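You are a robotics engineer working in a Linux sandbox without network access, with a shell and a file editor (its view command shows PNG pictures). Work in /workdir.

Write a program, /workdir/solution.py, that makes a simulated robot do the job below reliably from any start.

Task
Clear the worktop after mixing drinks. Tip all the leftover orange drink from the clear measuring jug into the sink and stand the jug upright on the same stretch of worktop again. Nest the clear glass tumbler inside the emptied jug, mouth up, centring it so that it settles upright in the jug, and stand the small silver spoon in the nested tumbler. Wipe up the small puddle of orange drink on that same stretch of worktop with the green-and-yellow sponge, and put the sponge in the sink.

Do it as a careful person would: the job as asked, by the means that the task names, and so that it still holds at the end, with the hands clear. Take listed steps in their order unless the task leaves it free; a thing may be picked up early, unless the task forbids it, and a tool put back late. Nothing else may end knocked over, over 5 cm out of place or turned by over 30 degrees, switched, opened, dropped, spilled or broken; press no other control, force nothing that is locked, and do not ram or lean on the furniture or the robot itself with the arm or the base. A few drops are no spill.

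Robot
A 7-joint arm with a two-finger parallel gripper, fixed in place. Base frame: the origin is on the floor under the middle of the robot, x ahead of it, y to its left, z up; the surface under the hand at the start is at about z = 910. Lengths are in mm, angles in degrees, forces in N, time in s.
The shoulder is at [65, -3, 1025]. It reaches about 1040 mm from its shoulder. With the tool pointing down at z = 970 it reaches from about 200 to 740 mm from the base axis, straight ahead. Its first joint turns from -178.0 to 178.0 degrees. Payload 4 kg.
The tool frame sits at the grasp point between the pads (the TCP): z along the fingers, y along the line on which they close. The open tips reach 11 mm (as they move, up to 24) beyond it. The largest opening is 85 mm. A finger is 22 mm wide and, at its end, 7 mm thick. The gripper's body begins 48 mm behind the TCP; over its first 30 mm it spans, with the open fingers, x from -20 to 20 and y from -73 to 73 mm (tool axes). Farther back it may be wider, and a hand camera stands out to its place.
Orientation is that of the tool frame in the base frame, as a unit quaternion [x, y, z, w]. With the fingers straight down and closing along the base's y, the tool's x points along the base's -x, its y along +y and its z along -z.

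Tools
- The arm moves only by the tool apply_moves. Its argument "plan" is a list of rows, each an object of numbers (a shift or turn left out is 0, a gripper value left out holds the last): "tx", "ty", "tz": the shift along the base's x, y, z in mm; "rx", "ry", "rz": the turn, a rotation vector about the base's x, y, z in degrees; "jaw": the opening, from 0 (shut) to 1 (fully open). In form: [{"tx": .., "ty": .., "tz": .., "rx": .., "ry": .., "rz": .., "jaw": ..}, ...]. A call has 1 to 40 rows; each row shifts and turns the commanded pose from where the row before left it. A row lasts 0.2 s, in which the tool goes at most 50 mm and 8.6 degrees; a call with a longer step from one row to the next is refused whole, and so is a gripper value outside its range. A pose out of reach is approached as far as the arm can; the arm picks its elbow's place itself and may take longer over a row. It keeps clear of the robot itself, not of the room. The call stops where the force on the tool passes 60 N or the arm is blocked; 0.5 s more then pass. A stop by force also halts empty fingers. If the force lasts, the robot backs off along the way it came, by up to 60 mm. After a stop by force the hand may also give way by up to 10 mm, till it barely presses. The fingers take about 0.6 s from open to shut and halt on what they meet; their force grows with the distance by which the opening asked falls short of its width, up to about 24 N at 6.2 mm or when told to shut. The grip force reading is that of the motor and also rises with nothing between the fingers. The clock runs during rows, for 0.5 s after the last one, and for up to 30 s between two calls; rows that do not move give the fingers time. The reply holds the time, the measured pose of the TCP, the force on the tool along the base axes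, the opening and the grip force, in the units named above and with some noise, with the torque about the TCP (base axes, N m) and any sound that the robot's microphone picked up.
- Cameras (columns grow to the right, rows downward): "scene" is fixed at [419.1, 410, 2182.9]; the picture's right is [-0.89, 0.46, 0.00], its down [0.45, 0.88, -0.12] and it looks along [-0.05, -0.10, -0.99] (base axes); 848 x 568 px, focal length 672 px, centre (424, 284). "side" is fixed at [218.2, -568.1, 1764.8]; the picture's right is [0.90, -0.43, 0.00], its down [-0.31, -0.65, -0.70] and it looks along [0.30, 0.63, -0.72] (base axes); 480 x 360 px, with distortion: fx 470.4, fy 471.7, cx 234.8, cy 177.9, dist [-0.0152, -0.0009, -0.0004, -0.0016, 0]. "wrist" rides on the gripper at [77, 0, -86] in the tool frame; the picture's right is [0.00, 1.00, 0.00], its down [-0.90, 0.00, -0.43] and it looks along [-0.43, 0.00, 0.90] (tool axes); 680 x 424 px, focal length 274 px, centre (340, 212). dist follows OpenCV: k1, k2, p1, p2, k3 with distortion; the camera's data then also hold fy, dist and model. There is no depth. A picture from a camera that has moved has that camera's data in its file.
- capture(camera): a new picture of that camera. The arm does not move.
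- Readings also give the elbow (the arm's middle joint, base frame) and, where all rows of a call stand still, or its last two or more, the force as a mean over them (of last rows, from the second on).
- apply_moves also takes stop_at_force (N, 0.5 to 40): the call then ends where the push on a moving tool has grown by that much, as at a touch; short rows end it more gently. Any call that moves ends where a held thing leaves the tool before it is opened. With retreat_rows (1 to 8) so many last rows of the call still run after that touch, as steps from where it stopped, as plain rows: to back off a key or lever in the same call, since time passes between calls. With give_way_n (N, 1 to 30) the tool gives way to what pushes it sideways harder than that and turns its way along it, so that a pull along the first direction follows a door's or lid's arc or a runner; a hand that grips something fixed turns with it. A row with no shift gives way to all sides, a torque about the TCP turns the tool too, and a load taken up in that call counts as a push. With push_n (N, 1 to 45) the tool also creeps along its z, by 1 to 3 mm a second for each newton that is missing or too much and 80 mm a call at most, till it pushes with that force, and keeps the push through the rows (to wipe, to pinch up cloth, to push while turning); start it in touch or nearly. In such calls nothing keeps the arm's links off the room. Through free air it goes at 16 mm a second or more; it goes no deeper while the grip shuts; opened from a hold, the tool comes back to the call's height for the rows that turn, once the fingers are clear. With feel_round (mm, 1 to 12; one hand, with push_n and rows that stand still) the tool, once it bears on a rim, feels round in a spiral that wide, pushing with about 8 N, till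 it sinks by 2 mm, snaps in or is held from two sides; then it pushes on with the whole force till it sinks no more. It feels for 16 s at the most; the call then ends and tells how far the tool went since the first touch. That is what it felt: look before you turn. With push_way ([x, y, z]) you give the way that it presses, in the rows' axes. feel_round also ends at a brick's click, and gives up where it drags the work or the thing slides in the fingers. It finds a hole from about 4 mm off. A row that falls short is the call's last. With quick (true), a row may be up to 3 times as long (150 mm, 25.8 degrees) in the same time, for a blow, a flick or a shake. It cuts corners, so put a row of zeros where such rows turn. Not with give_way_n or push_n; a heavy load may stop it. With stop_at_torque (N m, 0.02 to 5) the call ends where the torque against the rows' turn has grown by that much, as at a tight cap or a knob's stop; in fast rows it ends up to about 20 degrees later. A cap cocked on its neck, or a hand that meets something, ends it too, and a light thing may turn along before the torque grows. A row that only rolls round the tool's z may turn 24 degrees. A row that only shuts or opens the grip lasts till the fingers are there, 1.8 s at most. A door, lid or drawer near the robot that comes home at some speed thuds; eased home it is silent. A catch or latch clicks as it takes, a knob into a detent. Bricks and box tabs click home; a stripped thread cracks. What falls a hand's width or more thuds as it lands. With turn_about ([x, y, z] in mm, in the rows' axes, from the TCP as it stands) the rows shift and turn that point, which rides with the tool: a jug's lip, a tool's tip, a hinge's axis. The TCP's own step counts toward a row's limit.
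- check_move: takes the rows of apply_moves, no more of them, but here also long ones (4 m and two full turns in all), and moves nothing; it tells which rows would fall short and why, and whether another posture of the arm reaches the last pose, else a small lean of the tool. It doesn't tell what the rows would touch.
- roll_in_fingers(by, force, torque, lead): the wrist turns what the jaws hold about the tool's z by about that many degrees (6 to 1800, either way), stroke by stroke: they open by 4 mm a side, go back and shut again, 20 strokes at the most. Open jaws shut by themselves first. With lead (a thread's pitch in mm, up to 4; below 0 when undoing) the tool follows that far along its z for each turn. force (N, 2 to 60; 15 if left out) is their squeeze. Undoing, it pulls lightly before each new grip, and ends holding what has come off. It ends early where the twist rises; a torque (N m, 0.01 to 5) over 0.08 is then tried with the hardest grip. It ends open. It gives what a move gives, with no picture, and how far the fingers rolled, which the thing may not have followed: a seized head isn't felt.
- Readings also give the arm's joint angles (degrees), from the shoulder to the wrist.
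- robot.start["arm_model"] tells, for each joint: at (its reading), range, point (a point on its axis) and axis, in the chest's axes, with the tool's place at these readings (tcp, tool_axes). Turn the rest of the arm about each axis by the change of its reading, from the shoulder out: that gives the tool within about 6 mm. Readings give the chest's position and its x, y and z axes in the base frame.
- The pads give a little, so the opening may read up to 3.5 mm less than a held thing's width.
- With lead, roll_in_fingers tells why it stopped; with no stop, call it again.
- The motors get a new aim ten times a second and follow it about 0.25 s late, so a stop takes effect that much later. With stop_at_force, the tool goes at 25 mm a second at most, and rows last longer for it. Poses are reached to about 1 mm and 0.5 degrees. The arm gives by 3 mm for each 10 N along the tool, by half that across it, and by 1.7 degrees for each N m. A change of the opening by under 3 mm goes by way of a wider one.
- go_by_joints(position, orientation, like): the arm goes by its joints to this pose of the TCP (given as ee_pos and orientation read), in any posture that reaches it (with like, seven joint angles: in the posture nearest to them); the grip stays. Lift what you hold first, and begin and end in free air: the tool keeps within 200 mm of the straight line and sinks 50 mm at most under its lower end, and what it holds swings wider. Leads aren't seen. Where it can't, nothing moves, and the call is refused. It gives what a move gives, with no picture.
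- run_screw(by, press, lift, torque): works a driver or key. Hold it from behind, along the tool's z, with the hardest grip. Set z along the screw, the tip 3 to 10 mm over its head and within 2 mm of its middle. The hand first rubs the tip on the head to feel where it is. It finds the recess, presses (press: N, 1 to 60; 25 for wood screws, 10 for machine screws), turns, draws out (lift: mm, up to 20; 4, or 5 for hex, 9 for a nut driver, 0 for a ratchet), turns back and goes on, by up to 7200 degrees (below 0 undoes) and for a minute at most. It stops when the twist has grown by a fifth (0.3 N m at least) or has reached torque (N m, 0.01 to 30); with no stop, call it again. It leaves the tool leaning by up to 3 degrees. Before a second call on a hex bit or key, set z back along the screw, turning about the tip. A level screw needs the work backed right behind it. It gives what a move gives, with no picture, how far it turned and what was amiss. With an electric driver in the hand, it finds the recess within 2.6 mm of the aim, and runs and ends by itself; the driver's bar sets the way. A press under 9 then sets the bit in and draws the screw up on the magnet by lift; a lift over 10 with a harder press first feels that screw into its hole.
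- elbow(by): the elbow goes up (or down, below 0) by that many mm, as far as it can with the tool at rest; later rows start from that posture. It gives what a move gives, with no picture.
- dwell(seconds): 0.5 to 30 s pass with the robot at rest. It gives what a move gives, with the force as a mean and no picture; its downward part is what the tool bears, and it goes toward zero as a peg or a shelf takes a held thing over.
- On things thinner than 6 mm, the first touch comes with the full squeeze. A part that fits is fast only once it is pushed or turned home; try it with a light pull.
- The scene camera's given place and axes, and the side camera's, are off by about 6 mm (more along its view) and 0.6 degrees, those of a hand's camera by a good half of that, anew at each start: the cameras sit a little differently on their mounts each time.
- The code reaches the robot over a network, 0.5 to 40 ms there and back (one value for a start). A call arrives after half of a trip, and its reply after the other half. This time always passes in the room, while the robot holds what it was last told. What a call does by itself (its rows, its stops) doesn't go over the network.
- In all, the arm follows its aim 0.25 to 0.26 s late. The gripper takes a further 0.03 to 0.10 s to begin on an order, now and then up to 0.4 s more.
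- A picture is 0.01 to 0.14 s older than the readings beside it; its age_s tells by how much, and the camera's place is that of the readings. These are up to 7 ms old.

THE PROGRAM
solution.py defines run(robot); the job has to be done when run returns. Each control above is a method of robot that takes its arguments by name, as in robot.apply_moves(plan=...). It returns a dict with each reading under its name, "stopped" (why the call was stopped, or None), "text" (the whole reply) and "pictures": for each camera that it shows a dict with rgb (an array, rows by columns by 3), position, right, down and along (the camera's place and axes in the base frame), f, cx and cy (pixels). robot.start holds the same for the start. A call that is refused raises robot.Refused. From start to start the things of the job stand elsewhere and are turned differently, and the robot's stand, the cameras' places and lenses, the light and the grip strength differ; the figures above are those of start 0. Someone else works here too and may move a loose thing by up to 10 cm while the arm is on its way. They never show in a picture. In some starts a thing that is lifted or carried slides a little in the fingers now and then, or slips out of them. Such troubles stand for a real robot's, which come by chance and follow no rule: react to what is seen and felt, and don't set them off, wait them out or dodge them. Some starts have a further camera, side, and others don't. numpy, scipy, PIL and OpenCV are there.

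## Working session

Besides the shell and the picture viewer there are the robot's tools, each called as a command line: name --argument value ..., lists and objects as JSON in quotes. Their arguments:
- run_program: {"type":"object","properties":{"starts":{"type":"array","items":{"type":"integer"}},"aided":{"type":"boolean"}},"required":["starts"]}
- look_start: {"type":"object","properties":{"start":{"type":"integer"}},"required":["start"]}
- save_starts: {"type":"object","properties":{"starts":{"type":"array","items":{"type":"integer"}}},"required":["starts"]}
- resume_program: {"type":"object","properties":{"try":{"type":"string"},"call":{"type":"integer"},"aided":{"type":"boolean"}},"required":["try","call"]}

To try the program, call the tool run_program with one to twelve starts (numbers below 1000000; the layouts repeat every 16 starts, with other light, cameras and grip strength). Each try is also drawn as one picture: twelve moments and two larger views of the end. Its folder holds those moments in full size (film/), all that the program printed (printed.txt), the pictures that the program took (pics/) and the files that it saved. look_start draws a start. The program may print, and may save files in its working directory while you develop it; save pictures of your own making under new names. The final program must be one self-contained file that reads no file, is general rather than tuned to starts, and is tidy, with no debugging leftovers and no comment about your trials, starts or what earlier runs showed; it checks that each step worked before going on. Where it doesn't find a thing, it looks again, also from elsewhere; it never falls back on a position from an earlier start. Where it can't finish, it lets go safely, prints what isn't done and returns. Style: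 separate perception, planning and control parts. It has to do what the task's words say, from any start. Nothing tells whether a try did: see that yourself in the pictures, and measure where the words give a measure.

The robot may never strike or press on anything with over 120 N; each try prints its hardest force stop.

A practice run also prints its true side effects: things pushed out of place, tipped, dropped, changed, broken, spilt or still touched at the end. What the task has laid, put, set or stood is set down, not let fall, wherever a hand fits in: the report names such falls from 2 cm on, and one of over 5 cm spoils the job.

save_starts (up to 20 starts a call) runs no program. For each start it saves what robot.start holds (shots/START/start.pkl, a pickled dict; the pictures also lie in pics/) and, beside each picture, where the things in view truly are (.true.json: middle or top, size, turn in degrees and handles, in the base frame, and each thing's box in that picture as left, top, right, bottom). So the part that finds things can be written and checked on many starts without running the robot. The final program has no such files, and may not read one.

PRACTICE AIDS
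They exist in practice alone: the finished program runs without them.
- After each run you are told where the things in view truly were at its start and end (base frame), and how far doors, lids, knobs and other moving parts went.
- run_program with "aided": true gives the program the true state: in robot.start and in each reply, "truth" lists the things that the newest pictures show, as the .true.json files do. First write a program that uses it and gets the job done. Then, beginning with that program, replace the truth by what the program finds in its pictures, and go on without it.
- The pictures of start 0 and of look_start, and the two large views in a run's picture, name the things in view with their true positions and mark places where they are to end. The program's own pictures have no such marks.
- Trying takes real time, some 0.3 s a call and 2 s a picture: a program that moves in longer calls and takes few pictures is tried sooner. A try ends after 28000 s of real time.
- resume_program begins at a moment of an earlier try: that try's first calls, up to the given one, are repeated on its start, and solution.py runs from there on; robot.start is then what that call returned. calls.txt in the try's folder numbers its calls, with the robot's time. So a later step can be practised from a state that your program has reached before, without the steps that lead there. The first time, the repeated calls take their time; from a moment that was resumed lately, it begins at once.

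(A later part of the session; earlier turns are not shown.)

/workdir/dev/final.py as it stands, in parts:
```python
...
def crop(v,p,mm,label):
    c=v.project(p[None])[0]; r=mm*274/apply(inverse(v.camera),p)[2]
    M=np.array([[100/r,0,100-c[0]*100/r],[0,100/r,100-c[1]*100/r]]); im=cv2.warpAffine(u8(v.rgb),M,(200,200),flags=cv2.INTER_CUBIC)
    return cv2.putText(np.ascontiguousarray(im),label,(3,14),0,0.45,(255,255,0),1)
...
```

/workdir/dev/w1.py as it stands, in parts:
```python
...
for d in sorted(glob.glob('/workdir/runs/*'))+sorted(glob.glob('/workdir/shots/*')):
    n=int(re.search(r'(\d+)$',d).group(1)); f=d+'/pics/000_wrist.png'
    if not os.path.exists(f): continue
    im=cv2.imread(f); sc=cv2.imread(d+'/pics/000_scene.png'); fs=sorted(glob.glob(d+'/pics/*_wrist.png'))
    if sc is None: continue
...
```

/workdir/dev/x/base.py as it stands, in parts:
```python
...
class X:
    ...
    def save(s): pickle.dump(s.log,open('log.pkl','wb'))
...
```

View /workdir/view/s266.png

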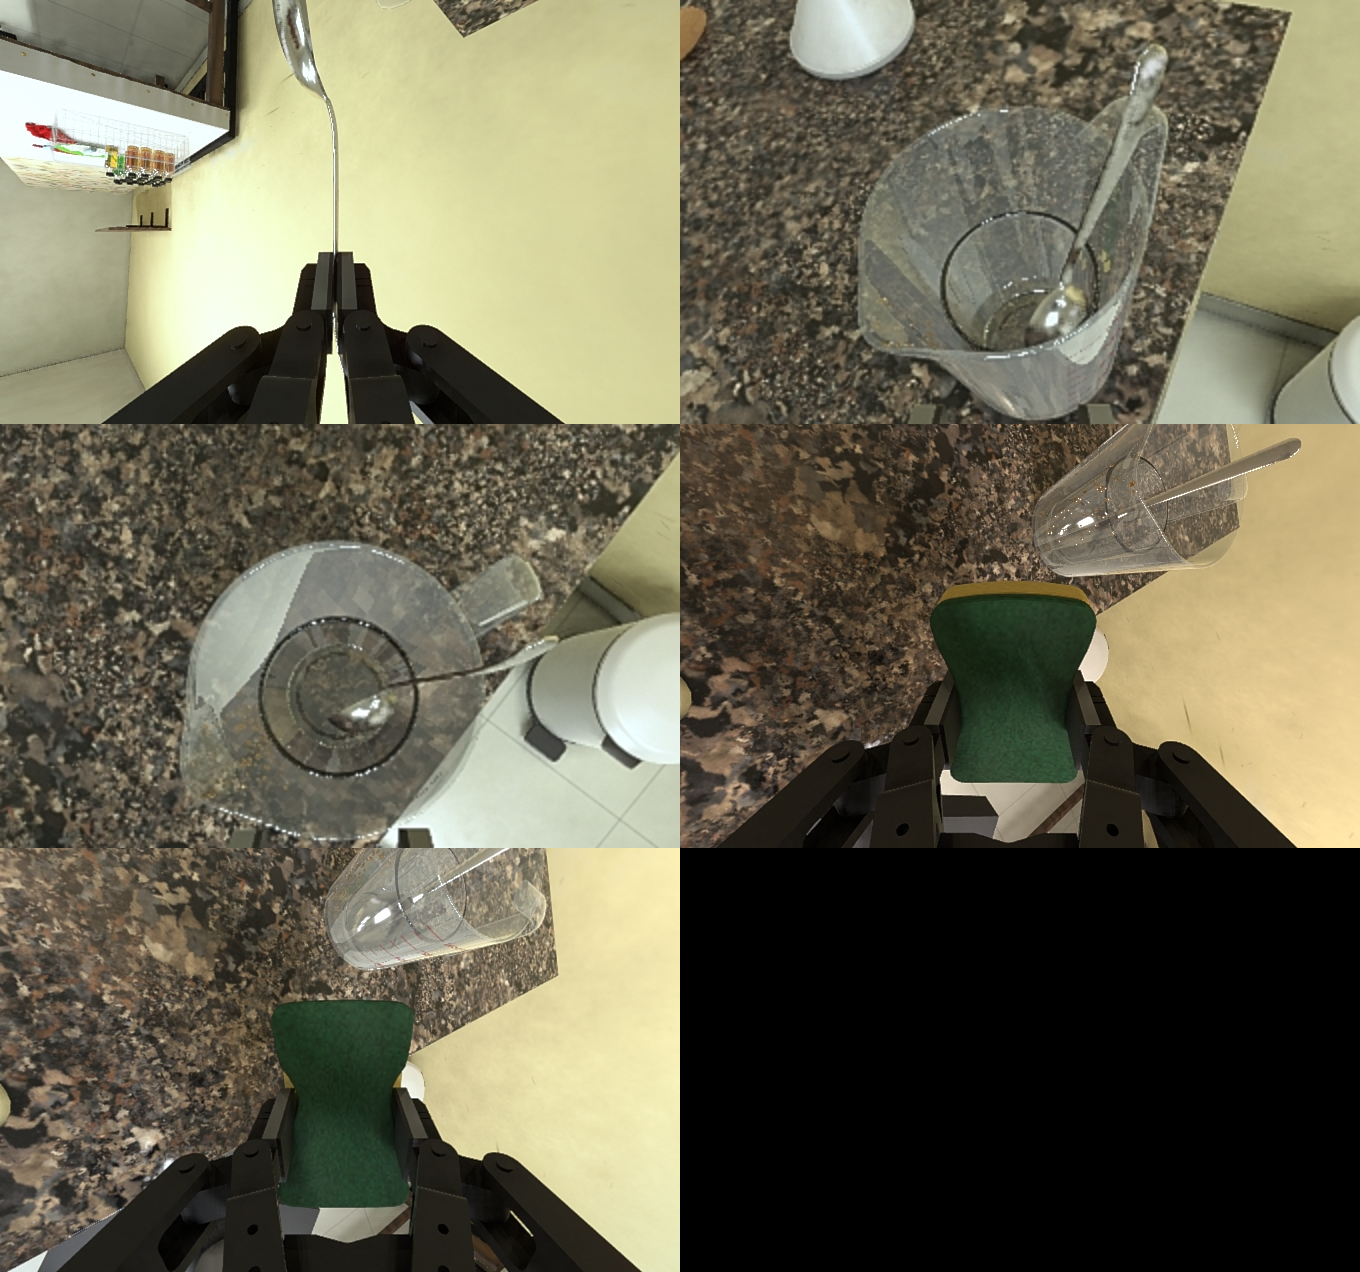

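```bash
cd /workdir && cat src/e_control.py; cat runs/038_start263/printed.txt; ls runs/038_start263/pics | grep png | sed 's/_wrist.png//; s/_scene.png/S/' | tr '\n' ' '; awk '{printf "%s:%s ", $1, substr($4,1,2)}' runs/038_start263/calls.txt | cut -c1-4200
```

```text
# =============================================================================================
# Control
# =============================================================================================

WIDTHS = {"jug": (1.5, 10.0), "tumbler": (72.0, 82.5), "spoon": (1.5, 15.0), "sponge": (40.0, 60.0)}     # when held
SLACK = 2.0                         # a grip force under this holds nothing


class Trouble(Exception):
    """A step did not go as planned; the job looks again and retries it."""


class Arm:
    """The robot's controls. Rows are relative, so the commanded pose is kept here as `aim`.
    `held` names the thing in the fingers, and `grasp` is the tool's pose in that thing's frame."""

    def __init__(self, robot):
        self.robot = robot
        self.reading = robot.start
        self.aim = self.pose
        self.held, self.grasp = None, np.eye(4)

    @property
    def pose(self):
        return pose(self.reading["ee_pos"], Rotation.from_quat(self.reading["orientation"]).as_matrix())

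    @property
    def joints(self):
        return np.array(self.reading["joint angles"])

    @property
    def opening(self):
        return min(self.reading["grip_width"], FULLY_OPEN)

    def grips(self, name):
        """Whether the fingers are on the thing. A grip that is slack but wide enough is read once more."""
        if self.opening > WIDTHS[name][0] and self.reading["grasp_force"] < SLACK:
            self.reading = self.robot.dwell(seconds=1.0)
        return self.opening > WIDTHS[name][0] and self.reading["grasp_force"] >= SLACK

    def command(self, control, aim, **arguments):
        """Gives an order that should leave the tool at `aim`. Returns why it didn't, or None."""
        try:
            self.reading = control(**arguments)
        except self.robot.Refused as refusal:
            raise Trouble(refusal) from None
        why = self.reading["stopped"] or ("the arm fell short" if apart(aim, self.pose) > 20.0 else None)
        self.aim = self.pose if why else aim
        if self.held and not self.grips(self.held):
            name, self.held = self.held, None
            raise Trouble(f"the {name} slipped out of the fingers")
        return why

    @staticmethod
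    def step(a, b):
        return np.concatenate([b[:3, 3] - a[:3, 3], turn_vector(b[:3, :3] @ a[:3, :3].T)])

    def follow(self, path, speed=120.0, turning=30.0, rest=2, **options):
        """Leads the tool through the poses, then rests for some rows. Returns why it stopped early, or None."""
        stops = [self.aim]
        for goal in np.reshape(path, (-1, 4, 4)):
            step = self.step(stops[-1], goal)
            seconds = max(np.linalg.norm(step[:3]) / speed, np.linalg.norm(step[3:]) / turning)
            stops += list(between(stops[-1], goal, max(1, int(np.ceil(seconds / 0.2 - 0.05)))))
        stops += [stops[-1]] * rest
        for first in range(0, len(stops) - 1, 40):
            part = stops[first:first + 41]
            rows = [dict(zip(("tx", "ty", "tz", "rx", "ry", "rz"), self.step(a, b).tolist()))
                    for a, b in zip(part, part[1:])]
            why = self.command(self.robot.apply_moves, part[-1], plan=rows, **options)
            if why:
                return why
        return None

    def go(self, path, **how):
        """Like follow, for moves that nothing should stop."""
        why = self.follow(path, **how)
        if why:
            raise Trouble(why)

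    def feel(self, path, force, speed=25.0):
        """Moves slowly through the poses till something is touched. Tells whether anything was."""
        why = self.follow(path, speed=speed, rest=0, stop_at_force=force)
        if why and "the force on the tool" not in why:
            raise Trouble(why)
        return why is not None

    def lower(self, path, force, beyond=15.0, speed=12.0):
        """Feels its way down a path, slowest at the end, and a little beyond that.
        Returns how far over the path's end the tool has come to rest."""
        *way, end = np.reshape(path, (-1, 4, 4))
        if not self.feel([*way, shift(z=12.0) @ end], force):
            self.feel(shift(z=-beyond) @ end, force, speed)
        return self.pose[2, 3] - end[2, 3]

    def back_along(self, path):
        """From wherever on a path the tool is, back to its start."""
        self.go(path[max(np.argmin(apart(path, self.aim)) - 1, 0)::-1], speed=60.0)

    @contextmanager
    def retracing(self, path):
        """Where the work along a path meets trouble, the tool first goes back to the path's start."""
        try:
            yield
        except Trouble:
            self.back_along(path)
            raise

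    def swing(self, goal, joints):
        """Goes to a pose by the joints."""
        why = self.command(self.robot.go_by_joints, goal, position=goal[:3, 3].tolist(), like=joints.tolist(),
                           orientation=Rotation.from_matrix(goal[:3, :3]).as_quat().tolist())
        if why:
            raise Trouble(why)

    def rest(self, seconds):
        self.command(self.robot.dwell, self.aim, seconds=seconds)

    def set_fingers(self, opening):
        self.command(self.robot.apply_moves, self.aim, plan=[{"jaw": opening / FULLY_OPEN}])
        self.rest(0.5)

    def close_on(self, name, place):
        self.set_fingers(SPONGE_SQUEEZE if name == "sponge" else 0.0)
        if not self.grips(name) or self.opening > WIDTHS[name][1]:
            self.set_fingers(OPENINGS[name])
            raise Trouble(f"the fingers missed the {name}")
        grasp = inverse(place) @ self.aim
        self.held, self.grasp = name, squared(grasp) if name in ("spoon", "sponge") else grasp

    def let_go(self):
        name, self.held = self.held, None
        self.set_fingers(OPENINGS[name])

    def unwedge(self, name):
        """Fingers that could not open in a narrow place close a little, so as not to lift what is round them.
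        If the thing has not come free, they hold it again."""
        if self.opening < OPENINGS[name] - 1.5:
            self.set_fingers(WIDTHS[name][0] - 1.0)
            self.held = name if self.grips(name) else None

    def picture(self, camera):
        return self.robot.capture(camera=camera)["pictures"][camera]
Trouble: the spoon slipped out of the fingers
Trouble: the spoon slipped out of the fingers
Trouble: the spoon is not to be seen
Trouble: the spoon is not where it was
Trouble: the spoon slipped out of the fingers
Trouble: the spoon is not to be seen
Trouble: the spoon does not go into the tumbler
Trouble: the spoon slipped out of the fingers
Trouble: the spoon does not go into the tumbler
The job is done.
000S 000_side.png 000 001S 008 010 014 017 019 023 025 026S 031 034 041 044 047 055 058 065 070 073 075 082 084 091 100 103 105 113 121 123 128 130 132 134 136 137S 143 145 153 163 165 167 169 171 175 178 179S 185 187 190 192 194 198 200 201S 207 209 216 218 222 224 226 228 230 231S 240 242 245 252 260 263 265 267 269 272 275 276S 282 284 287 289 291 294 296 297S 304 307 309 316 320 322 329 334 336 338 345 350 354 361 364 370 375 377 381 383 385 387 389 390S 396 399 401 412 414 416 418 420 423 426 427S 431 433 435 443 446 450 454 459 467 470 476 482 484 487 489 492 495 497 498S 503 505 507 514 518 522 531 533 538 545 547 553 556 567 570 573 585 1:ca 2:go 3:go 4:go 5:go 6:ca 7:go 8:ca 9:go 10:go 11:ca 12:go 13:ca 14:go 15:ca 16:go 17:go 18:ca 19:go 20:ca 21:ca 22:ap 23:dw 24:go 25:ca 26:ap 27:ca 28:ap 29:ap 30:dw 31:ap 32:ap 33:ca 34:ap 35:ca 36:ap 37:ca 38:ap 39:ap 40:dw 41:ap 42:ca 43:ap 44:ca 45:ap 46:ap 47:ap 48:dw 49:ap 50:ca 51:ap 52:dw 53:go 54:ca 55:ap 56:ca 57:ap 58:ca 59:ap 60:ap 61:dw 62:ap 63:ap 64:ca 65:ap 66:ca 67:ap 68:ap 69:ap 70:dw 71:ap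 72:ca 73:ap 74:dw 75:go 76:go 77:go 78:go 79:ca 80:ap 81:ca 82:ap 83:ca 84:ap 85:ap 86:ap 87:dw 88:ap 89:ap 90:ca 91:go 92:ap 93:ap 94:dw 95:go 96:go 97:ca 98:go 99:ca 100:go 101:go 102:go 103:ca 104:go 105:ca 106:go 107:ca 108:go 109:ca 110:go 111:ca 112:ca 113:ap 114:dw 115:go 116:go 117:ca 118:ap 119:ca 120:ap 121:ap 122:ap 123:dw 124:ap 125:ap 126:ca 127:go 128:go 129:go 130:go 131:ap 132:ap 133:dw 134:go 135:ca 136:go 137:ca 138:go 139:ca 140:go 141:ca 142:go 143:ca 144:go 145:go 146:ca 147:go 148:go 149:ca 150:ca 151:ap 152:ap 153:dw 154:go 155:ca 156:go 157:ca 158:go 159:go 160:ca 161:go 162:ca 163:go 164:ca 165:go 166:go 167:ca 168:go 169:ca 170:ca 171:ap 172:dw 173:go 174:go 175:ca 176:ap 177:ca 178:ap 179:ap 180:dw 181:go 182:go 183:ca 184:go 185:ca 186:go 187:go 188:go 189:ca 190:go 191:ca 192:go 193:ca 194:go 195:ca 196:go 197:ca 198:ca 199:ap 200:dw 201:go 202:go 203:go 204:go 205:go 206:ca 207:ap 208:ca 209:ap 210:ca 211:ap 212:ap 213:ap 214:dw 215:ap 216:ap 217:ca 218:go 219:ap 220:ap 221:dw 222:go 223:go 224:go 225:ca 226:go 227:ca 228:go 229:ca 230:go 231:ca 232:go 233:ca 234:go 235:go 236:ca 237:go 238:go 239:ca 240:ca 241:ap 242:ap 243:dw 244:go 245:ca 246:go 247:ca 248:go 249:go 250:ca 251:go 252:ca 253:go 254:ca 255:go 256:go 257:ca 258:go 259:ca 260:ca 261:ap 262:dw 263:go 264:go 265:go 266:go 267:ca 268:ap 269:ca 270:ap 271:ca 272:ap 273:ap 274:ap 275:dw 276:ap 277:ap 278:ca 279:go 280:go 281:go 282:ca 283:ap 284:ca 285:ap 286:ap 287:ap 288:dw 289:ap 290:ca 291:ap 292:dw 293:go 294:go 295:ca 296:ap 297:ca 298:ap 299:ca 300:ap 301:ap 302:ap 303:dw 304:ap 305:ap 306:ca 307:go 308:go 309:go 310:ca 311:go 312:go 313:go 314:ca 315:ap 316:ap 317:ap 318:go 319:go 320:go 321:ca 322:ap 323:ca 324:ap 325:ap 326:ap 327:dw 328:ap 329:ca 330:ap 331:ap 332:dw 333:go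 334:ca 335:go 336:ca 337:go 338:go 339:go 340:ca 341:go 342:ca 343:go 344:ca 345:go 346:ca 347:go 348:ca 349:ca 350:ap 351:dw 352:go 353:go 354:go 355:ca 356:ap 357:ca 358:ap 359:ca 360:ap 361:ap 362:ap 363:dw 364:ap 365:ap 366:ap 367:ap 368:dw 369:go 370:ca 371:go 372:ca 373:go 374:ca 375:go 376:ca 377:go 378:ca 379:go 380:go 381:ca 382:go 383:go 384:ca 385:ca 386:ap 387:dw 388:go 389:ca 390:ap 391:ca 392:ap 393:ca 394:ap 395:ap 396:ap 397:dw 398:ap 399:ap 400:ca 401:go 402:go 403:ca 404:go 405:go 406:go 407:ca 408:go 409:go 410:go 411:ca 412:go 413:go 414:go 415:go 416:ca 417:ap 418:ap 419:ap 420:go 421:go 422:go 423:ca 424:ap 425:ap 426:ca 427:ap 428:ap 429:ap 430:dw 431:ap 432:ca 433:ap 434:ap 435:dw 436:go 437:go 438:ca 439:go 440:ca 441:go 442:go 443:ca 444:go 445:ca 446:go 447:ca 448:go 449:go 450:ca 451:go 452:ca 453:ca 454:ap 455:dw 456:go 457:go 458:ca 459:ap 460:ca 461:ap 462:ca 463:ap 464:ap 465:ap 466:dw 467:ap 468:ap 469:ca 470:go 471:go 472:ca 473:go 474:go 475:go 476:ca 477:ap 478:ap 479:ap 480:dw 481:ap 482:go 483:go 484:go 485:ca 486:ap 487:ca 488:go 489:go 490:go 491:go 492:ca 493:ap 494:dw 495:go 496:go 497:go 498:ca 499:ap 500:ca 501:ap 502:ap 503:dw 504:ap 505:ap 506:ca 507:go 508:go 509:ca 510:ap 511:ap 512:ap 513:ap 514:ap 515:ap 516:go 517:go 518:go 519:go 520:ca 521:go 522:go 523:ca 524:ap 525:ca 526:go 527:go 528:ap 529:ap 530:ap 531:ap 532:dw 533:ap 534:go 535:go 536:go 537:ca 538:ap 539:ap 540:dw 
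```

View /workdir/runs/038_start263/film.png

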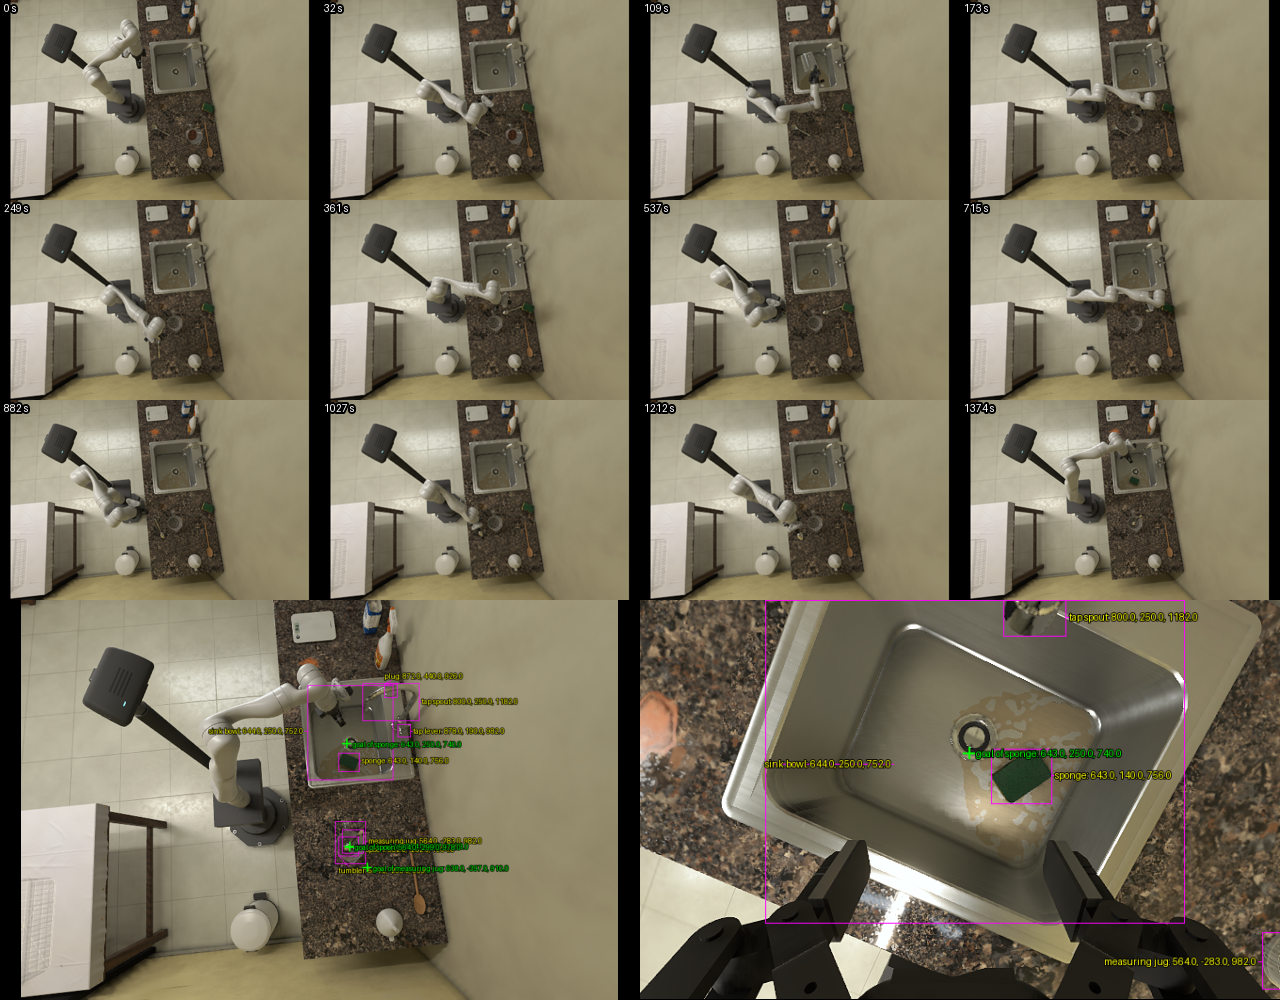

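```bash
cd /workdir && python3 - <<'E'
from PIL import Image, ImageDraw
fs=['103','105','113','145','153','245','252','309','316','338','345','350','354','361','401','435','443','454','459','514']
W=Image.new('RGB',(340*5,300*4))
for i,f in enumerate(fs):
    im=Image.open('runs/038_start263/pics/%s_wrist.png'%f).convert('RGB').crop((170,30,510,330)); ImageDraw.Draw(im).text((4,4),f,fill=(255,255,0))
    W.paste(im,((i%5)*340,(i//5)*300))
W.save('view/s263.png')
E
cat src/d_steps.py
```

```text
OPENINGS = {"jug": 34.0, "tumbler": FULLY_OPEN, "spoon": 30.0, "sponge": FULLY_OPEN}     # on the way in
TUMBLER_BITE = 14.0                 # how far the fingertips reach down the tumbler when it is nested
LEAST_JUG_BITE = 18.0               # and how far they must reach down the jug for it to be tipped
SPONGE_SQUEEZE = 44.0
POUR_ANGLE = 108.0
CLEAR_HEIGHT = 230.0                # over everything on the worktop
HOPELESS = 10.0                     # the badness of a step that has no plan
STANDOFF = 60.0                     # the hand stops this far from a thing for a last look
NO_BALLS = np.zeros((0, 4))
DETOURS = np.array([(up, back, 0) for up in (0, 70, 140, 210) for back in (0, 40, 80, 160, 240)]
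                   + [(up, 40, aside) for up in (70, 140) for aside in (-100, 100)], float)


def backed_off(tools, distance):
    """The tool drawn back from a grasp, half along its fingers and half upward."""
    return pose(unit(UP - tools[..., :3, 2]) * distance) @ tools


def jug_grasps():
    """Pinches of the rim, clear of the spout and the handle, leaning along the rim; and their costs."""
    around, side, tilt = combinations([s * a for a in range(60, 151, 15) for s in (-1, 1)], [-90, 90],
                                      [0.0, 15.0, 30.0, 40.0])
    grasps = spin(z=around) @ shift(JUG_RIM - 1.6, 0, JUG_HEIGHT) @ spin(y=JUG_FLARE) @ shift(z=tilt / 5.0 - 22.0) \
        @ hand_down(side, tilt) @ shift(z=-8.0)
    return grasps, 0.25 * (tilt / 40.0) ** 2 + 0.2 * ((np.abs(around) - 130.0) / 70.0) ** 2


def tumbler_grasps(tilts=(0.0, 10.0), bite=TUMBLER_BITE):
    """Across the rim, from above or leaning."""
    yaw, tilt = combinations(np.arange(0, 360, 10.0), tilts)
    return shift(z=TUMBLER_HEIGHT) @ hand_down(yaw, tilt) @ shift(z=bite - fingertip(2 * TUMBLER_RIM)), tilt / 60.0


def spoon_grasps(tilts=(0.0, 10.0, 20.0), rolls=(0.0, -7.0, 7.0), hold=-40.0):
    """Across the handle where it has risen off the worktop, which the fingertips' lowest corner touches.
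    The camera sees more of the spoon from the bowl's side."""
    side, tilt, roll, skew = combinations([0.0, 180.0], tilts, rolls, [0.0, -10.0, 10.0])
    low = 11.0 * np.abs(np.sin(np.radians(tilt))) + 10.0 * np.abs(np.sin(np.radians(roll)))
    grasps = shift(x=hold, z=low) @ spin(x=roll) @ spin(z=skew) @ spin(y=-tilt) @ hand_down(side) \
        @ shift(z=-fingertip(OPENINGS["spoon"]))
    return grasps, 0.3 * ((tilt - 7.0) / 15.0) ** 2 + (roll / 14.0) ** 2 + np.abs(skew) / 30.0 + side / 300.0


def sponge_grasps():
    """Across its width, with a good part of it left under the fingertips."""
    side, tilt, roll, skew = combinations([0.0, 180.0], [0.0, 10.0, 20.0, 30.0, 40.0, 48.0],
                                          [0.0, -8.0, 8.0], [0.0, -10.0, 10.0, -18.0, 18.0])
    low = 11.0 * np.sin(np.radians(tilt)) + 30.0 * np.abs(np.sin(np.radians(roll)))
    grasps = shift(z=9.0 + low) @ spin(x=roll) @ hand_down(side + skew, tilt) @ shift(z=-fingertip(SPONGE_SQUEEZE))
    return grasps, (tilt / 50.0) ** 2 + np.abs(roll) / 16.0 + (skew / 20.0) ** 2


def squared(grasp):
    """The grasp of a straight-sided thing once the closing fingers have turned it square to them, and centred it."""
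    x, y, _ = apply(grasp, [0.0, 0.0, fingertip(0.0)])
    return shift(x) @ spin(z=-wrap(2.0 * bearing(grasp[:3, 1]) - 180.0) / 2.0) @ shift(-x, -y) @ grasp


def hangs_loosely(name, grasp):
    """Whether the fingers have only the edge of the jug's rim."""
    return name == "jug" and JUG_HEIGHT - apply(grasp, [0.0, 0.0, fingertip(0.0)])[2] < LEAST_JUG_BITE


def as_let_go(tool, grasp):
    """The grasp of a jug that cannot be held upright, as if it stood on the lowest point of its foot."""
    held = tool @ inverse(grasp)
    return inverse(pose(held[:3, 3] - JUG_FOOT * np.hypot(*held[:2, 2]) * UP) @ spin(z=bearing(held[:3, 0]))) @ tool


def gather(picks):
    """Last poses, grasps, last postures and badnesses of some picks, as arrays."""
    return [np.array(column) for column in zip(*[(p.path[-1], p.grasp, p.joints[-1], p.badness) for p in picks])]


class Planner:
    """Chooses views, grasps and paths. The path of a pick is: standoff, grasp, then the lift."""

    def __init__(self, start):
        self.kinematics = Kinematics(start)

    def judge(self, *arguments, **options):
        return Judge(self.kinematics, *arguments, **options)

    def outward(self, point):
        return bearing(np.asarray(point) - self.kinematics.shoulder)

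    def reach(self, point):
        return np.linalg.norm((np.asarray(point) - self.kinematics.shoulder)[..., :2], axis=-1)

    # ---- Looking and travelling

    def views(self, things, load, grasp, target, distance, roll=0.0, lean=0.0, high=6.0, aside=0.0):
        """Poses from which the hand camera sees the target, `high` degrees over the picture's middle
        and `aside` of it. The line of sight leans outward by about `lean`; the picture's top is
        about `roll` from outward."""
        leans, rolls, more = combinations(np.arange(-30, 51, 5.0), np.arange(-90, 91, 15.0), [0.0, 50.0, 100.0])
        tools = pose(target) @ spin(z=self.outward(target)) @ spin(y=-leans) @ shift(z=distance + more) \
            @ spin(z=rolls) @ spin(x=aside) @ hand_down(0.0, CAMERA_PITCH - high) @ pose(-CAMERA_ON_TOOL)
        cost = np.abs(leans - lean) / 60.0 + np.abs(rolls - roll) / 300.0 + more / 150.0
        judge = self.judge(things, FULLY_OPEN, load, load_on_worktop=False)
        return judge.best(chain(tools), cost, grasp=grasp, count=12)

    def way_up(self, things, tool, posture, opening):
        """Up over everything, drawing the empty hand in as far as the arm's reach asks."""
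        draw, rise = np.arange(0.0, 241.0, 60.0), max(things.level + CLEAR_HEIGHT - tool[2, 3], 0.0)
        tops = pose(rise * UP - draw[:, None] * heading(self.outward(tool[:3, 3]))) @ tool
        return self.judge(things, opening).best(between(tool, tops, 4), draw / 300.0, posture)[0]

    def detours(self, posture):
        """Postures to pass through near the end of a route: raised, and drawn in or aside; and their costs.
        The first is the end itself."""
        kinematics = self.kinematics
        tool, (up, back, aside) = kinematics.frames(posture)[2], DETOURS.T[..., None]
        outward = self.outward(tool[:3, 3])
        offsets, q = up * UP - back * heading(outward) + aside * heading(outward + 90.0), posture
        for part in (0.33, 0.67, 1.0):
            q = kinematics.track(q, pose(part * offsets) @ tool, 3)
        length = np.abs(DETOURS).sum(-1)
        keep = (np.minimum(q - kinematics.low, kinematics.high - q).min(-1) > 0.5) | (length == 0.0)
        return q[keep], (length + 60.0 * (length > 0.0))[keep]

    def route(self, things, start, goal, opening, load=None, grasp=np.eye(4)):
        """Postures, not far apart, that lead from one posture toward another clear of the room. Where the
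        last bit goes down to where a moved thing might stand, also the tool's poses along that bit."""
        (leaving, first_cost), (arriving, last_cost) = self.detours(start), self.detours(goal)
        stops = [start, leaving[:, None], arriving[None], goal]
        legs = [a[..., None, :] + np.linspace(0, 1, n)[:, None] * (b - a)[..., None, :]
                for a, b, n in zip(stops, stops[1:], (14, 20, 14))]
        badness = first_cost[:, None] + last_cost
        # The robot guards itself against its mast, so that may be passed more closely.
        for without, least in (((), 1.0), (("mast",), 18.0)):
            judge = self.judge(things, opening, load, without, load_on_worktop=False)
            gaps = [np.minimum(*judge.gaps(judge.room, leg, grasp[None])) for leg in legs]
            ends = [(start, gaps[0][0, 0, 0] - 2.0), (goal, gaps[2][0, 0, -1] - 2.0)]
            for leg, gap in zip(legs, gaps):
                # Near an end that is itself close to something, less room is asked for.
                asked = np.minimum(*[there + np.abs(leg - end).max(-1) for end, there in ends])
                badness = badness + 30.0 * np.maximum(np.minimum(asked, 40.0) - gap, 0.0).max(-1)
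                badness = np.where(gap.min(-1) > min(least, *[there for _, there in ends]), badness, np.inf)
        badness = badness + 300.0 * np.sqrt(judge.exposure(legs[1], grasp[None]))
        if not np.isfinite(badness).any():
            raise NoPlan("no clear route")
        first, last = np.unravel_index(np.argmin(badness), badness.shape)
        descent = legs[2][0, last]
        felt = last > 0 and judge.exposure(descent[None], grasp[None])[0] > 0
        stops = np.stack([start, leaving[first], arriving[last], goal])[[True, first > 0, last > 0, not felt]]
        route = [a + t * (b - a) for a, b in zip(stops, stops[1:])
                 for t in np.linspace(0, 1, int(np.abs(b - a).max() / 55.0) + 2)[1:]]
        return (route, self.kinematics.frames(descent)[2]) if felt else (route[:-1], None)

    def with_route(self, things, plans, posture, *hand, count=None):
        """Those of the plans, up to a count, whose start the arm can get to from a posture."""
        found = []
        for plan in plans:
            if len(found) == count:
                break
            with suppress(NoPlan):
                self.route(things, posture, plan.joints[0], *hand)
                found.append(plan)
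        if not found:
            raise NoPlan("no clear route")
        return found

    # ---- Taking things

    def picks(self, things, name, grasps, cost, lift, count):
        if getattr(things, name) is None:
            raise NoPlan(f"the {name} is missing")
        tools = getattr(things, name) @ grasps
        lifted = pose(lift * (UP - 0.3 * heading(self.outward(tools[:, :3, 3])))) @ tools
        paths = chain(backed_off(tools, STANDOFF), tools, shift(z=15.0) @ tools, lifted)
        return self.judge(things, OPENINGS[name], without=[name]).best(paths, cost, grasp=grasps, count=count)

    def jug_picks(self, things):
        """Good picks of the jug that differ from one another."""
        grasps, cost = jug_grasps()
        k, rise, draw = combinations(np.arange(len(grasps)), [45.0, 125.0], [0.0, 50.0, 100.0, 160.0])
        tools = things.jug @ grasps[k]
        lifted = pose(rise[:, None] * UP - draw[:, None] * heading(self.outward(things.jug[:3, 3]))) @ tools
        clear = shift(z=20.0) @ tools
        paths = chain(backed_off(tools, 0.9 * STANDOFF), tools, clear, between(clear, lifted, 3))
        distinct = {}
        for pick in self.judge(things, OPENINGS["jug"], "jug").best(
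                paths, cost[k] + draw / 800.0 + rise / 600.0, grasp=grasps[k], count=150):
            distinct.setdefault((k[pick.index], rise[pick.index]), pick)
        return list(distinct.values())[:36]

    def pick_for_use(self, things, name, posture=None):
        """The pick that suits the thing's step best; its badness takes in that of the step."""
        if name == "jug":
            picks, use = self.jug_picks(things), self.pour
        elif name == "tumbler":
            picks, use = self.picks(things, name, *tumbler_grasps(), 25.0, 16), self.nest
        elif name == "spoon":
            picks, use = self.picks(things, name, *spoon_grasps(), 70.0, 12), self.stand
        else:
            picks, use = self.picks(things, name, *sponge_grasps(), 60.0, 10), self.wipe
        if posture is not None:
            picks = self.with_route(things, picks, posture, OPENINGS[name])
        plan = use(things, *gather(picks))
        return replace(picks[plan.index], badness=plan.badness)

    def picks_to_fetch(self, things, name):
        """Picks that need only serve to bring the thing to a better place."""
        if name == "jug":
            return self.jug_picks(things)[:12]
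        if name == "tumbler":
            return self.picks(things, name, *tumbler_grasps((0.0, 10.0, 20.0, 30.0, 37.0, 45.0), 22.0), 30.0, 12)
        if name == "spoon":
            grasps = spoon_grasps(np.arange(-30, 41, 10.0), np.arange(-14, 15, 7.0), 0.0)
            return self.picks(things, name, *grasps, 40.0, 12)
        raise NoPlan(f"the {name} is out of reach")

    def pick(self, things, name, posture, patience):
        """The pick for a thing's step; or, where that is worse than `patience` or cannot be had, a
        pick to fetch it first. Tells which of the two it is."""
        direct = None
        with suppress(NoPlan):
            direct = self.pick_for_use(things, name, posture)
        if direct is None or direct.badness > patience:
            with suppress(NoPlan):
                picks = self.picks_to_fetch(things, name)
                for pick in self.with_route(things, picks, posture, OPENINGS[name], count=4):
                    with suppress(NoPlan):
                        plan = self.bring_near(things, name, pick.path[-1], pick.grasp, pick.joints[-1])
                        if plan.badness + pick.badness < (direct.badness if direct else HOPELESS):
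                            return pick, False
        if direct is None:
            raise NoPlan(f"the hand cannot get at the {name}")
        return direct, True

    # ---- Setting things down

    def places(self, things, name, space=NO_BALLS):
        """Poses on the worktop for a thing, within easy reach and out of the way, also of the balls
        `space`; and their costs. The best come first."""
        x, y, across = combinations(np.arange(SINK_PLATE[1] + 60.0, FAR_END - 60.0, 20.0),
                                    np.arange(FRONT_EDGE + 65.0, BACK_WALL - 60.0, 20.0),
                                    [-120.0, -90.0, -60.0, 60.0, 90.0, 120.0] if name == "jug" else range(0, 360, 30))
        spots = apply(things.kitchen, np.stack([x, y, 0 * x], -1))
        near = self.reach(spots) < 640.0
        spots, across = spots[near], across[near]
        places, posts = pose(spots) @ spin(z=self.outward(spots) + across), np.array(POSTS[name], float)
        centres = apply(places, posts[:, :1] * [1, 0, 0])
        local = apply(inverse(things.kitchen), centres)
        inside = (np.minimum(local[..., 1] - FRONT_EDGE, local[..., 0] - SINK_PLATE[1] + 25.0) - posts[:, 1]).min(-1)
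        beside = Room(things, [name]).gap(centres + 5.0 * UP, posts[:, 1], worktop=False)
        dry = np.full(len(places), 99.0)
        if things.puddle is not None:
            dry = (np.linalg.norm(centres - things.puddle[:3, 3], axis=-1) - posts[:, 1]).min(-1) - things.puddle_radius
        out = np.linalg.norm(centres[:, :, None, :2] - space[:, :2], axis=-1) - posts[:, 1:2]
        above = np.maximum(space[:, 2] - things.level - posts[:, 2:], 0.0)
        free = (np.hypot(np.maximum(out, 0.0), above) - space[:, 3]).min((1, 2), initial=99.0)
        rooms = np.array([free / 35.0, beside / 55.0, inside / 60.0, dry / 35.0])
        cost = (np.maximum(1.0 - rooms, 0.0) ** 2).sum(0) + (np.maximum(self.reach(spots) - 500.0, 0) / 110.0) ** 2
        cost = np.where((inside > 20.0) & (beside > 10.0) & (dry > 8.0), cost, np.inf)
        if not np.isfinite(cost).any():
            raise NoPlan(f"no place for the {name}")
        keep = np.argsort(cost)[:min(np.isfinite(cost).sum(), 400)]
        return places[keep], cost[keep]

    def ways_upright(self, things, name, tool, grasp, posture, places, cost):
        """Ways that carry a held thing upright from where it is to one of the places."""
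        held = tool @ inverse(grasp)
        k, way, rise, draw = combinations(np.arange(len(places)), [-360.0, 0.0, 360.0], [40.0, 125.0, 175.0],
                                          [0.0, 80.0])
        swing = wrap(bearing(places[k, :3, 0]) - bearing(held[:3, 0])) + way
        keep = (np.abs(swing) < 270.0) & ((rise > 100.0) | (draw == 0.0))
        k, swing, rise, draw = k[keep], swing[keep], rise[keep], draw[keep]
        start = pose(at_height(held[:3, 3], things.level) + rise[:, None] * UP
                     - draw[:, None] * heading(self.outward(held[:3, 3]))) @ spin(z=bearing(held[:3, 0]))
        travel = carry(start, places[k, :3, 3] + rise[:, None] * UP, swing, 8)
        paths = chain(between(held, start, 2), travel, shift(z=20.0) @ places[k], places[k]) @ grasp
        cost = cost[k] + np.abs(swing) / 900.0 + rise / 600.0 + draw / 800.0
        judge, plans = self.judge(things, OPENINGS[name], name, wary=True), []
        for group in sorted(set(zip(rise, draw))):
            among = np.flatnonzero((rise == group[0]) & (draw == group[1]))
            with suppress(NoPlan):
                plans += judge.best(paths[among], cost[among], posture, grasp, count=40)
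        return plans

    def ways_down(self, things, name, grasp, posture, places, cost):
        """Ways that bring a held thing down onto one of the places, from over it."""
        paths = chain(shift(z=80.0) @ places, shift(z=20.0) @ places, places) @ grasp
        turning = np.abs(self.kinematics.elbow_up(paths[:, 0])[0] - posture).max(-1)
        return self.judge(things, OPENINGS[name], name).best(paths, cost + turning / 900.0, grasp=grasp, count=80)

    def set_down(self, things, name, tool, grasp, posture, places, outlook):
        """The way of a held thing to one of the places that leaves a good outlook; the last pose stands it there."""
        rated = []
        if name in KEPT_UPRIGHT:
            plans = self.ways_upright(things, name, tool, grasp, posture, *places)
        else:
            plans = self.ways_down(things, name, grasp, posture, *places)
        for plan in sorted(plans, key=lambda plan: plan.badness):
            if len(rated) == 10 or any(other.badness < plan.badness + 0.6 for other in rated):
                break
            if all(np.abs(other.path[-1] - plan.path[-1])[:3].dot([50, 50, 0, 1]).max() > 50.0 for other in rated):
                then = replace(things, **{name: plan.path[-1] @ inverse(grasp)})
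                rated.append(replace(plan, badness=plan.badness + outlook(then)))
        if not rated:
            raise NoPlan(f"no place for the {name}")
        return min(rated, key=lambda plan: plan.badness)

    def effort(self, things, name, may_fetch=False):
        """How hard the step with this thing will be."""
        if getattr(things, name) is None or name == "sponge" and things.puddle is None:
            return 0.0
        with suppress(NoPlan):
            return self.pick_for_use(things, name).badness
        with suppress(NoPlan):
            if may_fetch:
                fetching = 1.0 + self.picks_to_fetch(things, name)[0].badness
                return fetching + self.effort(replace(things, **{name: self.places(things, name)[0][0]}), name)
        return HOPELESS

    def outlook(self, things):
        """How hard the later steps will be with the jug where it is, or a little farther off."""
        things = replace(things, jug=pose(8.0 * heading(self.outward(things.jug[:3, 3]))) @ things.jug)
        nested = replace(things, tumbler=None, nested=np.eye(4))
        return self.effort(things, "tumbler", True) + self.effort(nested, "spoon", True) \
            + self.effort(replace(nested, spoon=None), "sponge")

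    def bring_near(self, things, name, tool, grasp, posture):
        """To where the thing can be taken anew for its step."""
        return self.set_down(things, name, tool, grasp, posture, self.places(things, name),
                             lambda then: self.effort(then, name))

    def put_back(self, things, name, tool, grasp, posture):
        """By a short way, to where the thing was taken from or to another place near by."""
        places, cost = self.places(things, name)
        places, cost = np.concatenate([getattr(things, name)[None], places]), np.append(0.0, cost)
        cost += np.linalg.norm((places - tool @ inverse(grasp))[:, :2, 3], axis=-1) / 100.0
        return self.set_down(things, name, tool, grasp, posture, (places, cost),
                             lambda then: self.effort(then, name, True))

    def stand_jug(self, things, name, tool, grasp, posture):
        """To where the tumbler and the spoon go in well, and the jug is not in the hand's way."""
        bare, space = replace(things, jug=None), [NO_BALLS]
        if things.puddle is not None:
            space.append(np.append(things.puddle[:3, 3] + 100.0 * UP, things.puddle_radius + 70.0)[None])
        for other, grasps in (("tumbler", tumbler_grasps()), ("spoon", spoon_grasps()), ("sponge", sponge_grasps())):
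            with suppress(NoPlan):
                posture_there = self.picks(bare, other, *grasps, 40.0, 1)[0].joints[1]
                space.append(np.column_stack(self.judge(bare, OPENINGS[other]).body(posture_there)[:2]))
        places = self.places(things, name, np.concatenate(space))
        return self.set_down(things, name, tool, grasp, posture, places, self.outlook)

    # ---- The steps. Each takes ways of holding its thing, as `gather` gives them, and returns the
    # ---- best plan; the plan's index tells which of these ways it starts from.

    def pour(self, things, tools, grasps, postures, cost):
        """Ten poses lead over the sink; the rest tip the jug about its spout."""
        k, swing, x, height = combinations(np.arange(len(tools)), np.arange(-240, 241, 15.0), [10.0, 95.0],
                                           [55.0, 100.0, 135.0])
        jugs = (tools @ inverse(grasps))[k]
        yaw = bearing(jugs[:, :3, 0]) + swing
        lip = apply(things.kitchen, np.stack([x, 0 * x - 50.0, height], -1)) - 25.0 * heading(yaw)
        high = lip * [1, 1, 0] + (jugs[:, 2, 3] + JUG_HEIGHT)[:, None] * UP
        angles = np.linspace(0.0, POUR_ANGLE, 9)[1:]
        lips = high[:, None] + np.minimum(angles / 65.0, 1.0)[:, None] * (lip - high)[:, None]
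        tipping = pose(lips) @ spin(z=yaw)[:, None] @ spin(y=angles) @ shift(-JUG_SPOUT, 0.0, -JUG_HEIGHT)
        over_sink = high - JUG_SPOUT * heading(yaw) - JUG_HEIGHT * UP
        travel = carry(pose(jugs[:, :3, 3]) @ spin(z=yaw - swing), over_sink, swing, 10)
        plan = self.judge(things, 6.0, "jug", load_on_worktop=False, wary=True).best(
            chain(travel, tipping) @ grasps[k][:, None], cost[k] + np.abs(swing) / 900.0 + (height / 180.0) ** 2,
            postures[k], grasps[k])[0]
        return replace(plan, index=k[plan.index])

    def nest(self, things, tools, grasps, postures, cost):
        """Nine poses lead up and over the jug; the rest down into it, a finger on the spout's side."""
        k, side, way, draw, lean = combinations(np.arange(len(tools)), [-90.0, 90.0], [-360.0, 0.0, 360.0],
                                                [0.0, 70.0, 140.0], [0.0, 10.0])
        swing = wrap(bearing(things.jug[:3, 0]) + side - bearing(np.cross(UP, tools[k, :3, 1]))) + way
        keep = np.abs(swing) < 200.0
        k, swing, draw, lean = k[keep], swing[keep], draw[keep], lean[keep]
        held, height = tools[k] @ inverse(grasps[k]), things.level + JUG_HEIGHT + 22.0
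        drawn_in = held[:, :3, 3] - draw[:, None] * heading(self.outward(held[:, :3, 3]))
        raised = pose(drawn_in * [1, 1, 0] + height * UP) @ spin(z=bearing(held[:, :3, 0]))
        travel = carry(raised, at_height(things.jug[:3, 3], height), swing, 6)
        down = between(travel[:, -1], shift(z=things.level + JUG_FLOOR + 40.0 - height) @ travel[:, -1], 4)
        rims = chain(between(held, raised, 3), travel, down) @ shift(z=TUMBLER_HEIGHT)
        share = np.array([0.33, 0.67] + [1.0] * 7 + [0.7, 0.35, 0.0, 0.0])
        rims[..., :3, :3] = turn((lean[:, None] * share)[..., None] * heading(self.outward(rims[..., :3, 3]) - 90.0)) \
            @ rims[..., :3, :3]
        paths = rims @ shift(z=-TUMBLER_HEIGHT) @ grasps[k][:, None]
        cost = cost[k] + np.abs(swing) / 600.0 + draw / 800.0 + lean / 25.0
        # The descent into the jug is close by design; only the way there must keep clear of it.
        outside = self.judge(things, FULLY_OPEN, "tumbler", wary=True).best(
            paths[:, :9], cost, postures[k], grasps[k], count=40)
        chosen = [plan.index for plan in outside]
        plan = self.judge(things, FULLY_OPEN, without=["jug", "tumbler"]).best(
            paths[chosen], [plan.badness for plan in outside], postures[k][chosen], grasps[k][chosen])[0]
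        return replace(plan, index=k[chosen[plan.index]])

    def stand(self, things, tools, grasps, postures, cost):
        """Four poses lead the spoon, bowl down and leaning away from the hand, from over the jug to the
        tumbler's floor; the rest take the hand away."""
        k, yaw, lean = combinations(np.arange(len(grasps)), np.arange(0, 360, 15.0), [8.0, 14.0, 20.0])
        floor = at_height((things.jug @ things.nested)[:3, 3], things.level + JUG_FLOOR + TUMBLER_FLOOR)
        standing = pose(floor) @ spin(z=yaw) @ shift(x=0.6 * lean) @ spin(y=90.0 - lean) @ pose(-SPOON_TIP) @ grasps[k]
        entering = pose(TUMBLER_HEIGHT * UP - 0.5 * lean[:, None] * heading(yaw)) @ standing
        away = standing @ shift(z=-60.0)
        paths = chain(shift(z=JUG_HEIGHT + 10.0 - TUMBLER_HEIGHT) @ entering, entering, between(entering, standing, 2),
                      away, shift(z=50.0) @ away)
        wall = [(x, y, 3.0, JUG_HEIGHT) for x, y, _ in apply(things.jug, JUG_RIM * heading(np.arange(0, 360, 15.0)))]
        wall += [(*apply(things.jug, [x, 0, 0])[:2], radius, top) for x, radius, top in POSTS["jug"][1:]]
        hollow = replace(things, bystanders=things.bystanders + wall)
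        judge = self.judge(hollow, OPENINGS["spoon"], without=["spoon", "jug"])
        plan = judge.best(paths, cost[k] + (20.0 - lean) / 60.0, grasp=grasps[k])[0]
        return replace(plan, index=k[plan.index])

    def wipe(self, things, tools, grasps, postures, cost):
        """The sponge over the puddle, on it, and at the ends of two strokes that cross there."""
        if things.puddle is None:
            raise NoPlan("the puddle is missing")
        k, yaw = combinations(np.arange(len(grasps)), np.arange(0, 360, 15.0))
        middle, half = pose(things.puddle[:3, 3]) @ spin(z=yaw), things.puddle_radius + 15.0
        ends = [middle @ shift(x, y) for x, y in ((0.0, half), (0.0, -half), (half - 15.0, 0.0), (15.0 - half, 0.0))]
        paths = chain(shift(z=90.0) @ middle, middle, *ends) @ grasps[k][:, None]
        turning = np.abs(self.kinematics.elbow_up(paths[:, 0])[0] - postures[k]).max(-1)
        plan = self.judge(things, SPONGE_SQUEEZE, "sponge").best(paths, cost[k] + turning / 1500.0, grasp=grasps[k])[0]
        return replace(plan, index=k[plan.index])

    def into_sink(self, things, grasp, posture):
        """The sponge from over the sink down to its floor, beside the drain."""
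        x, y, yaw = combinations([-110.0, -60.0, 0.0, 60.0, 110.0], [-70.0, -35.0, 0.0, 35.0], np.arange(0, 360, 15.0))
        lying = things.kitchen @ shift(x, y, -SINK_DEPTH) @ spin(z=yaw) @ grasp
        above = shift(z=SINK_DEPTH + 70.0) @ lying
        cost = np.maximum(1 - np.hypot(x, y) / 100.0, 0) ** 2 + np.hypot(x - 80.0, y + 35.0) / 1500.0 \
            + np.abs(self.kinematics.elbow_up(above)[0] - posture).max(-1) / 1500.0
        paths = chain(above, between(above, lying, 5))
        return self.judge(things, FULLY_OPEN, "sponge").best(paths, cost, grasp=grasp)[0]
```

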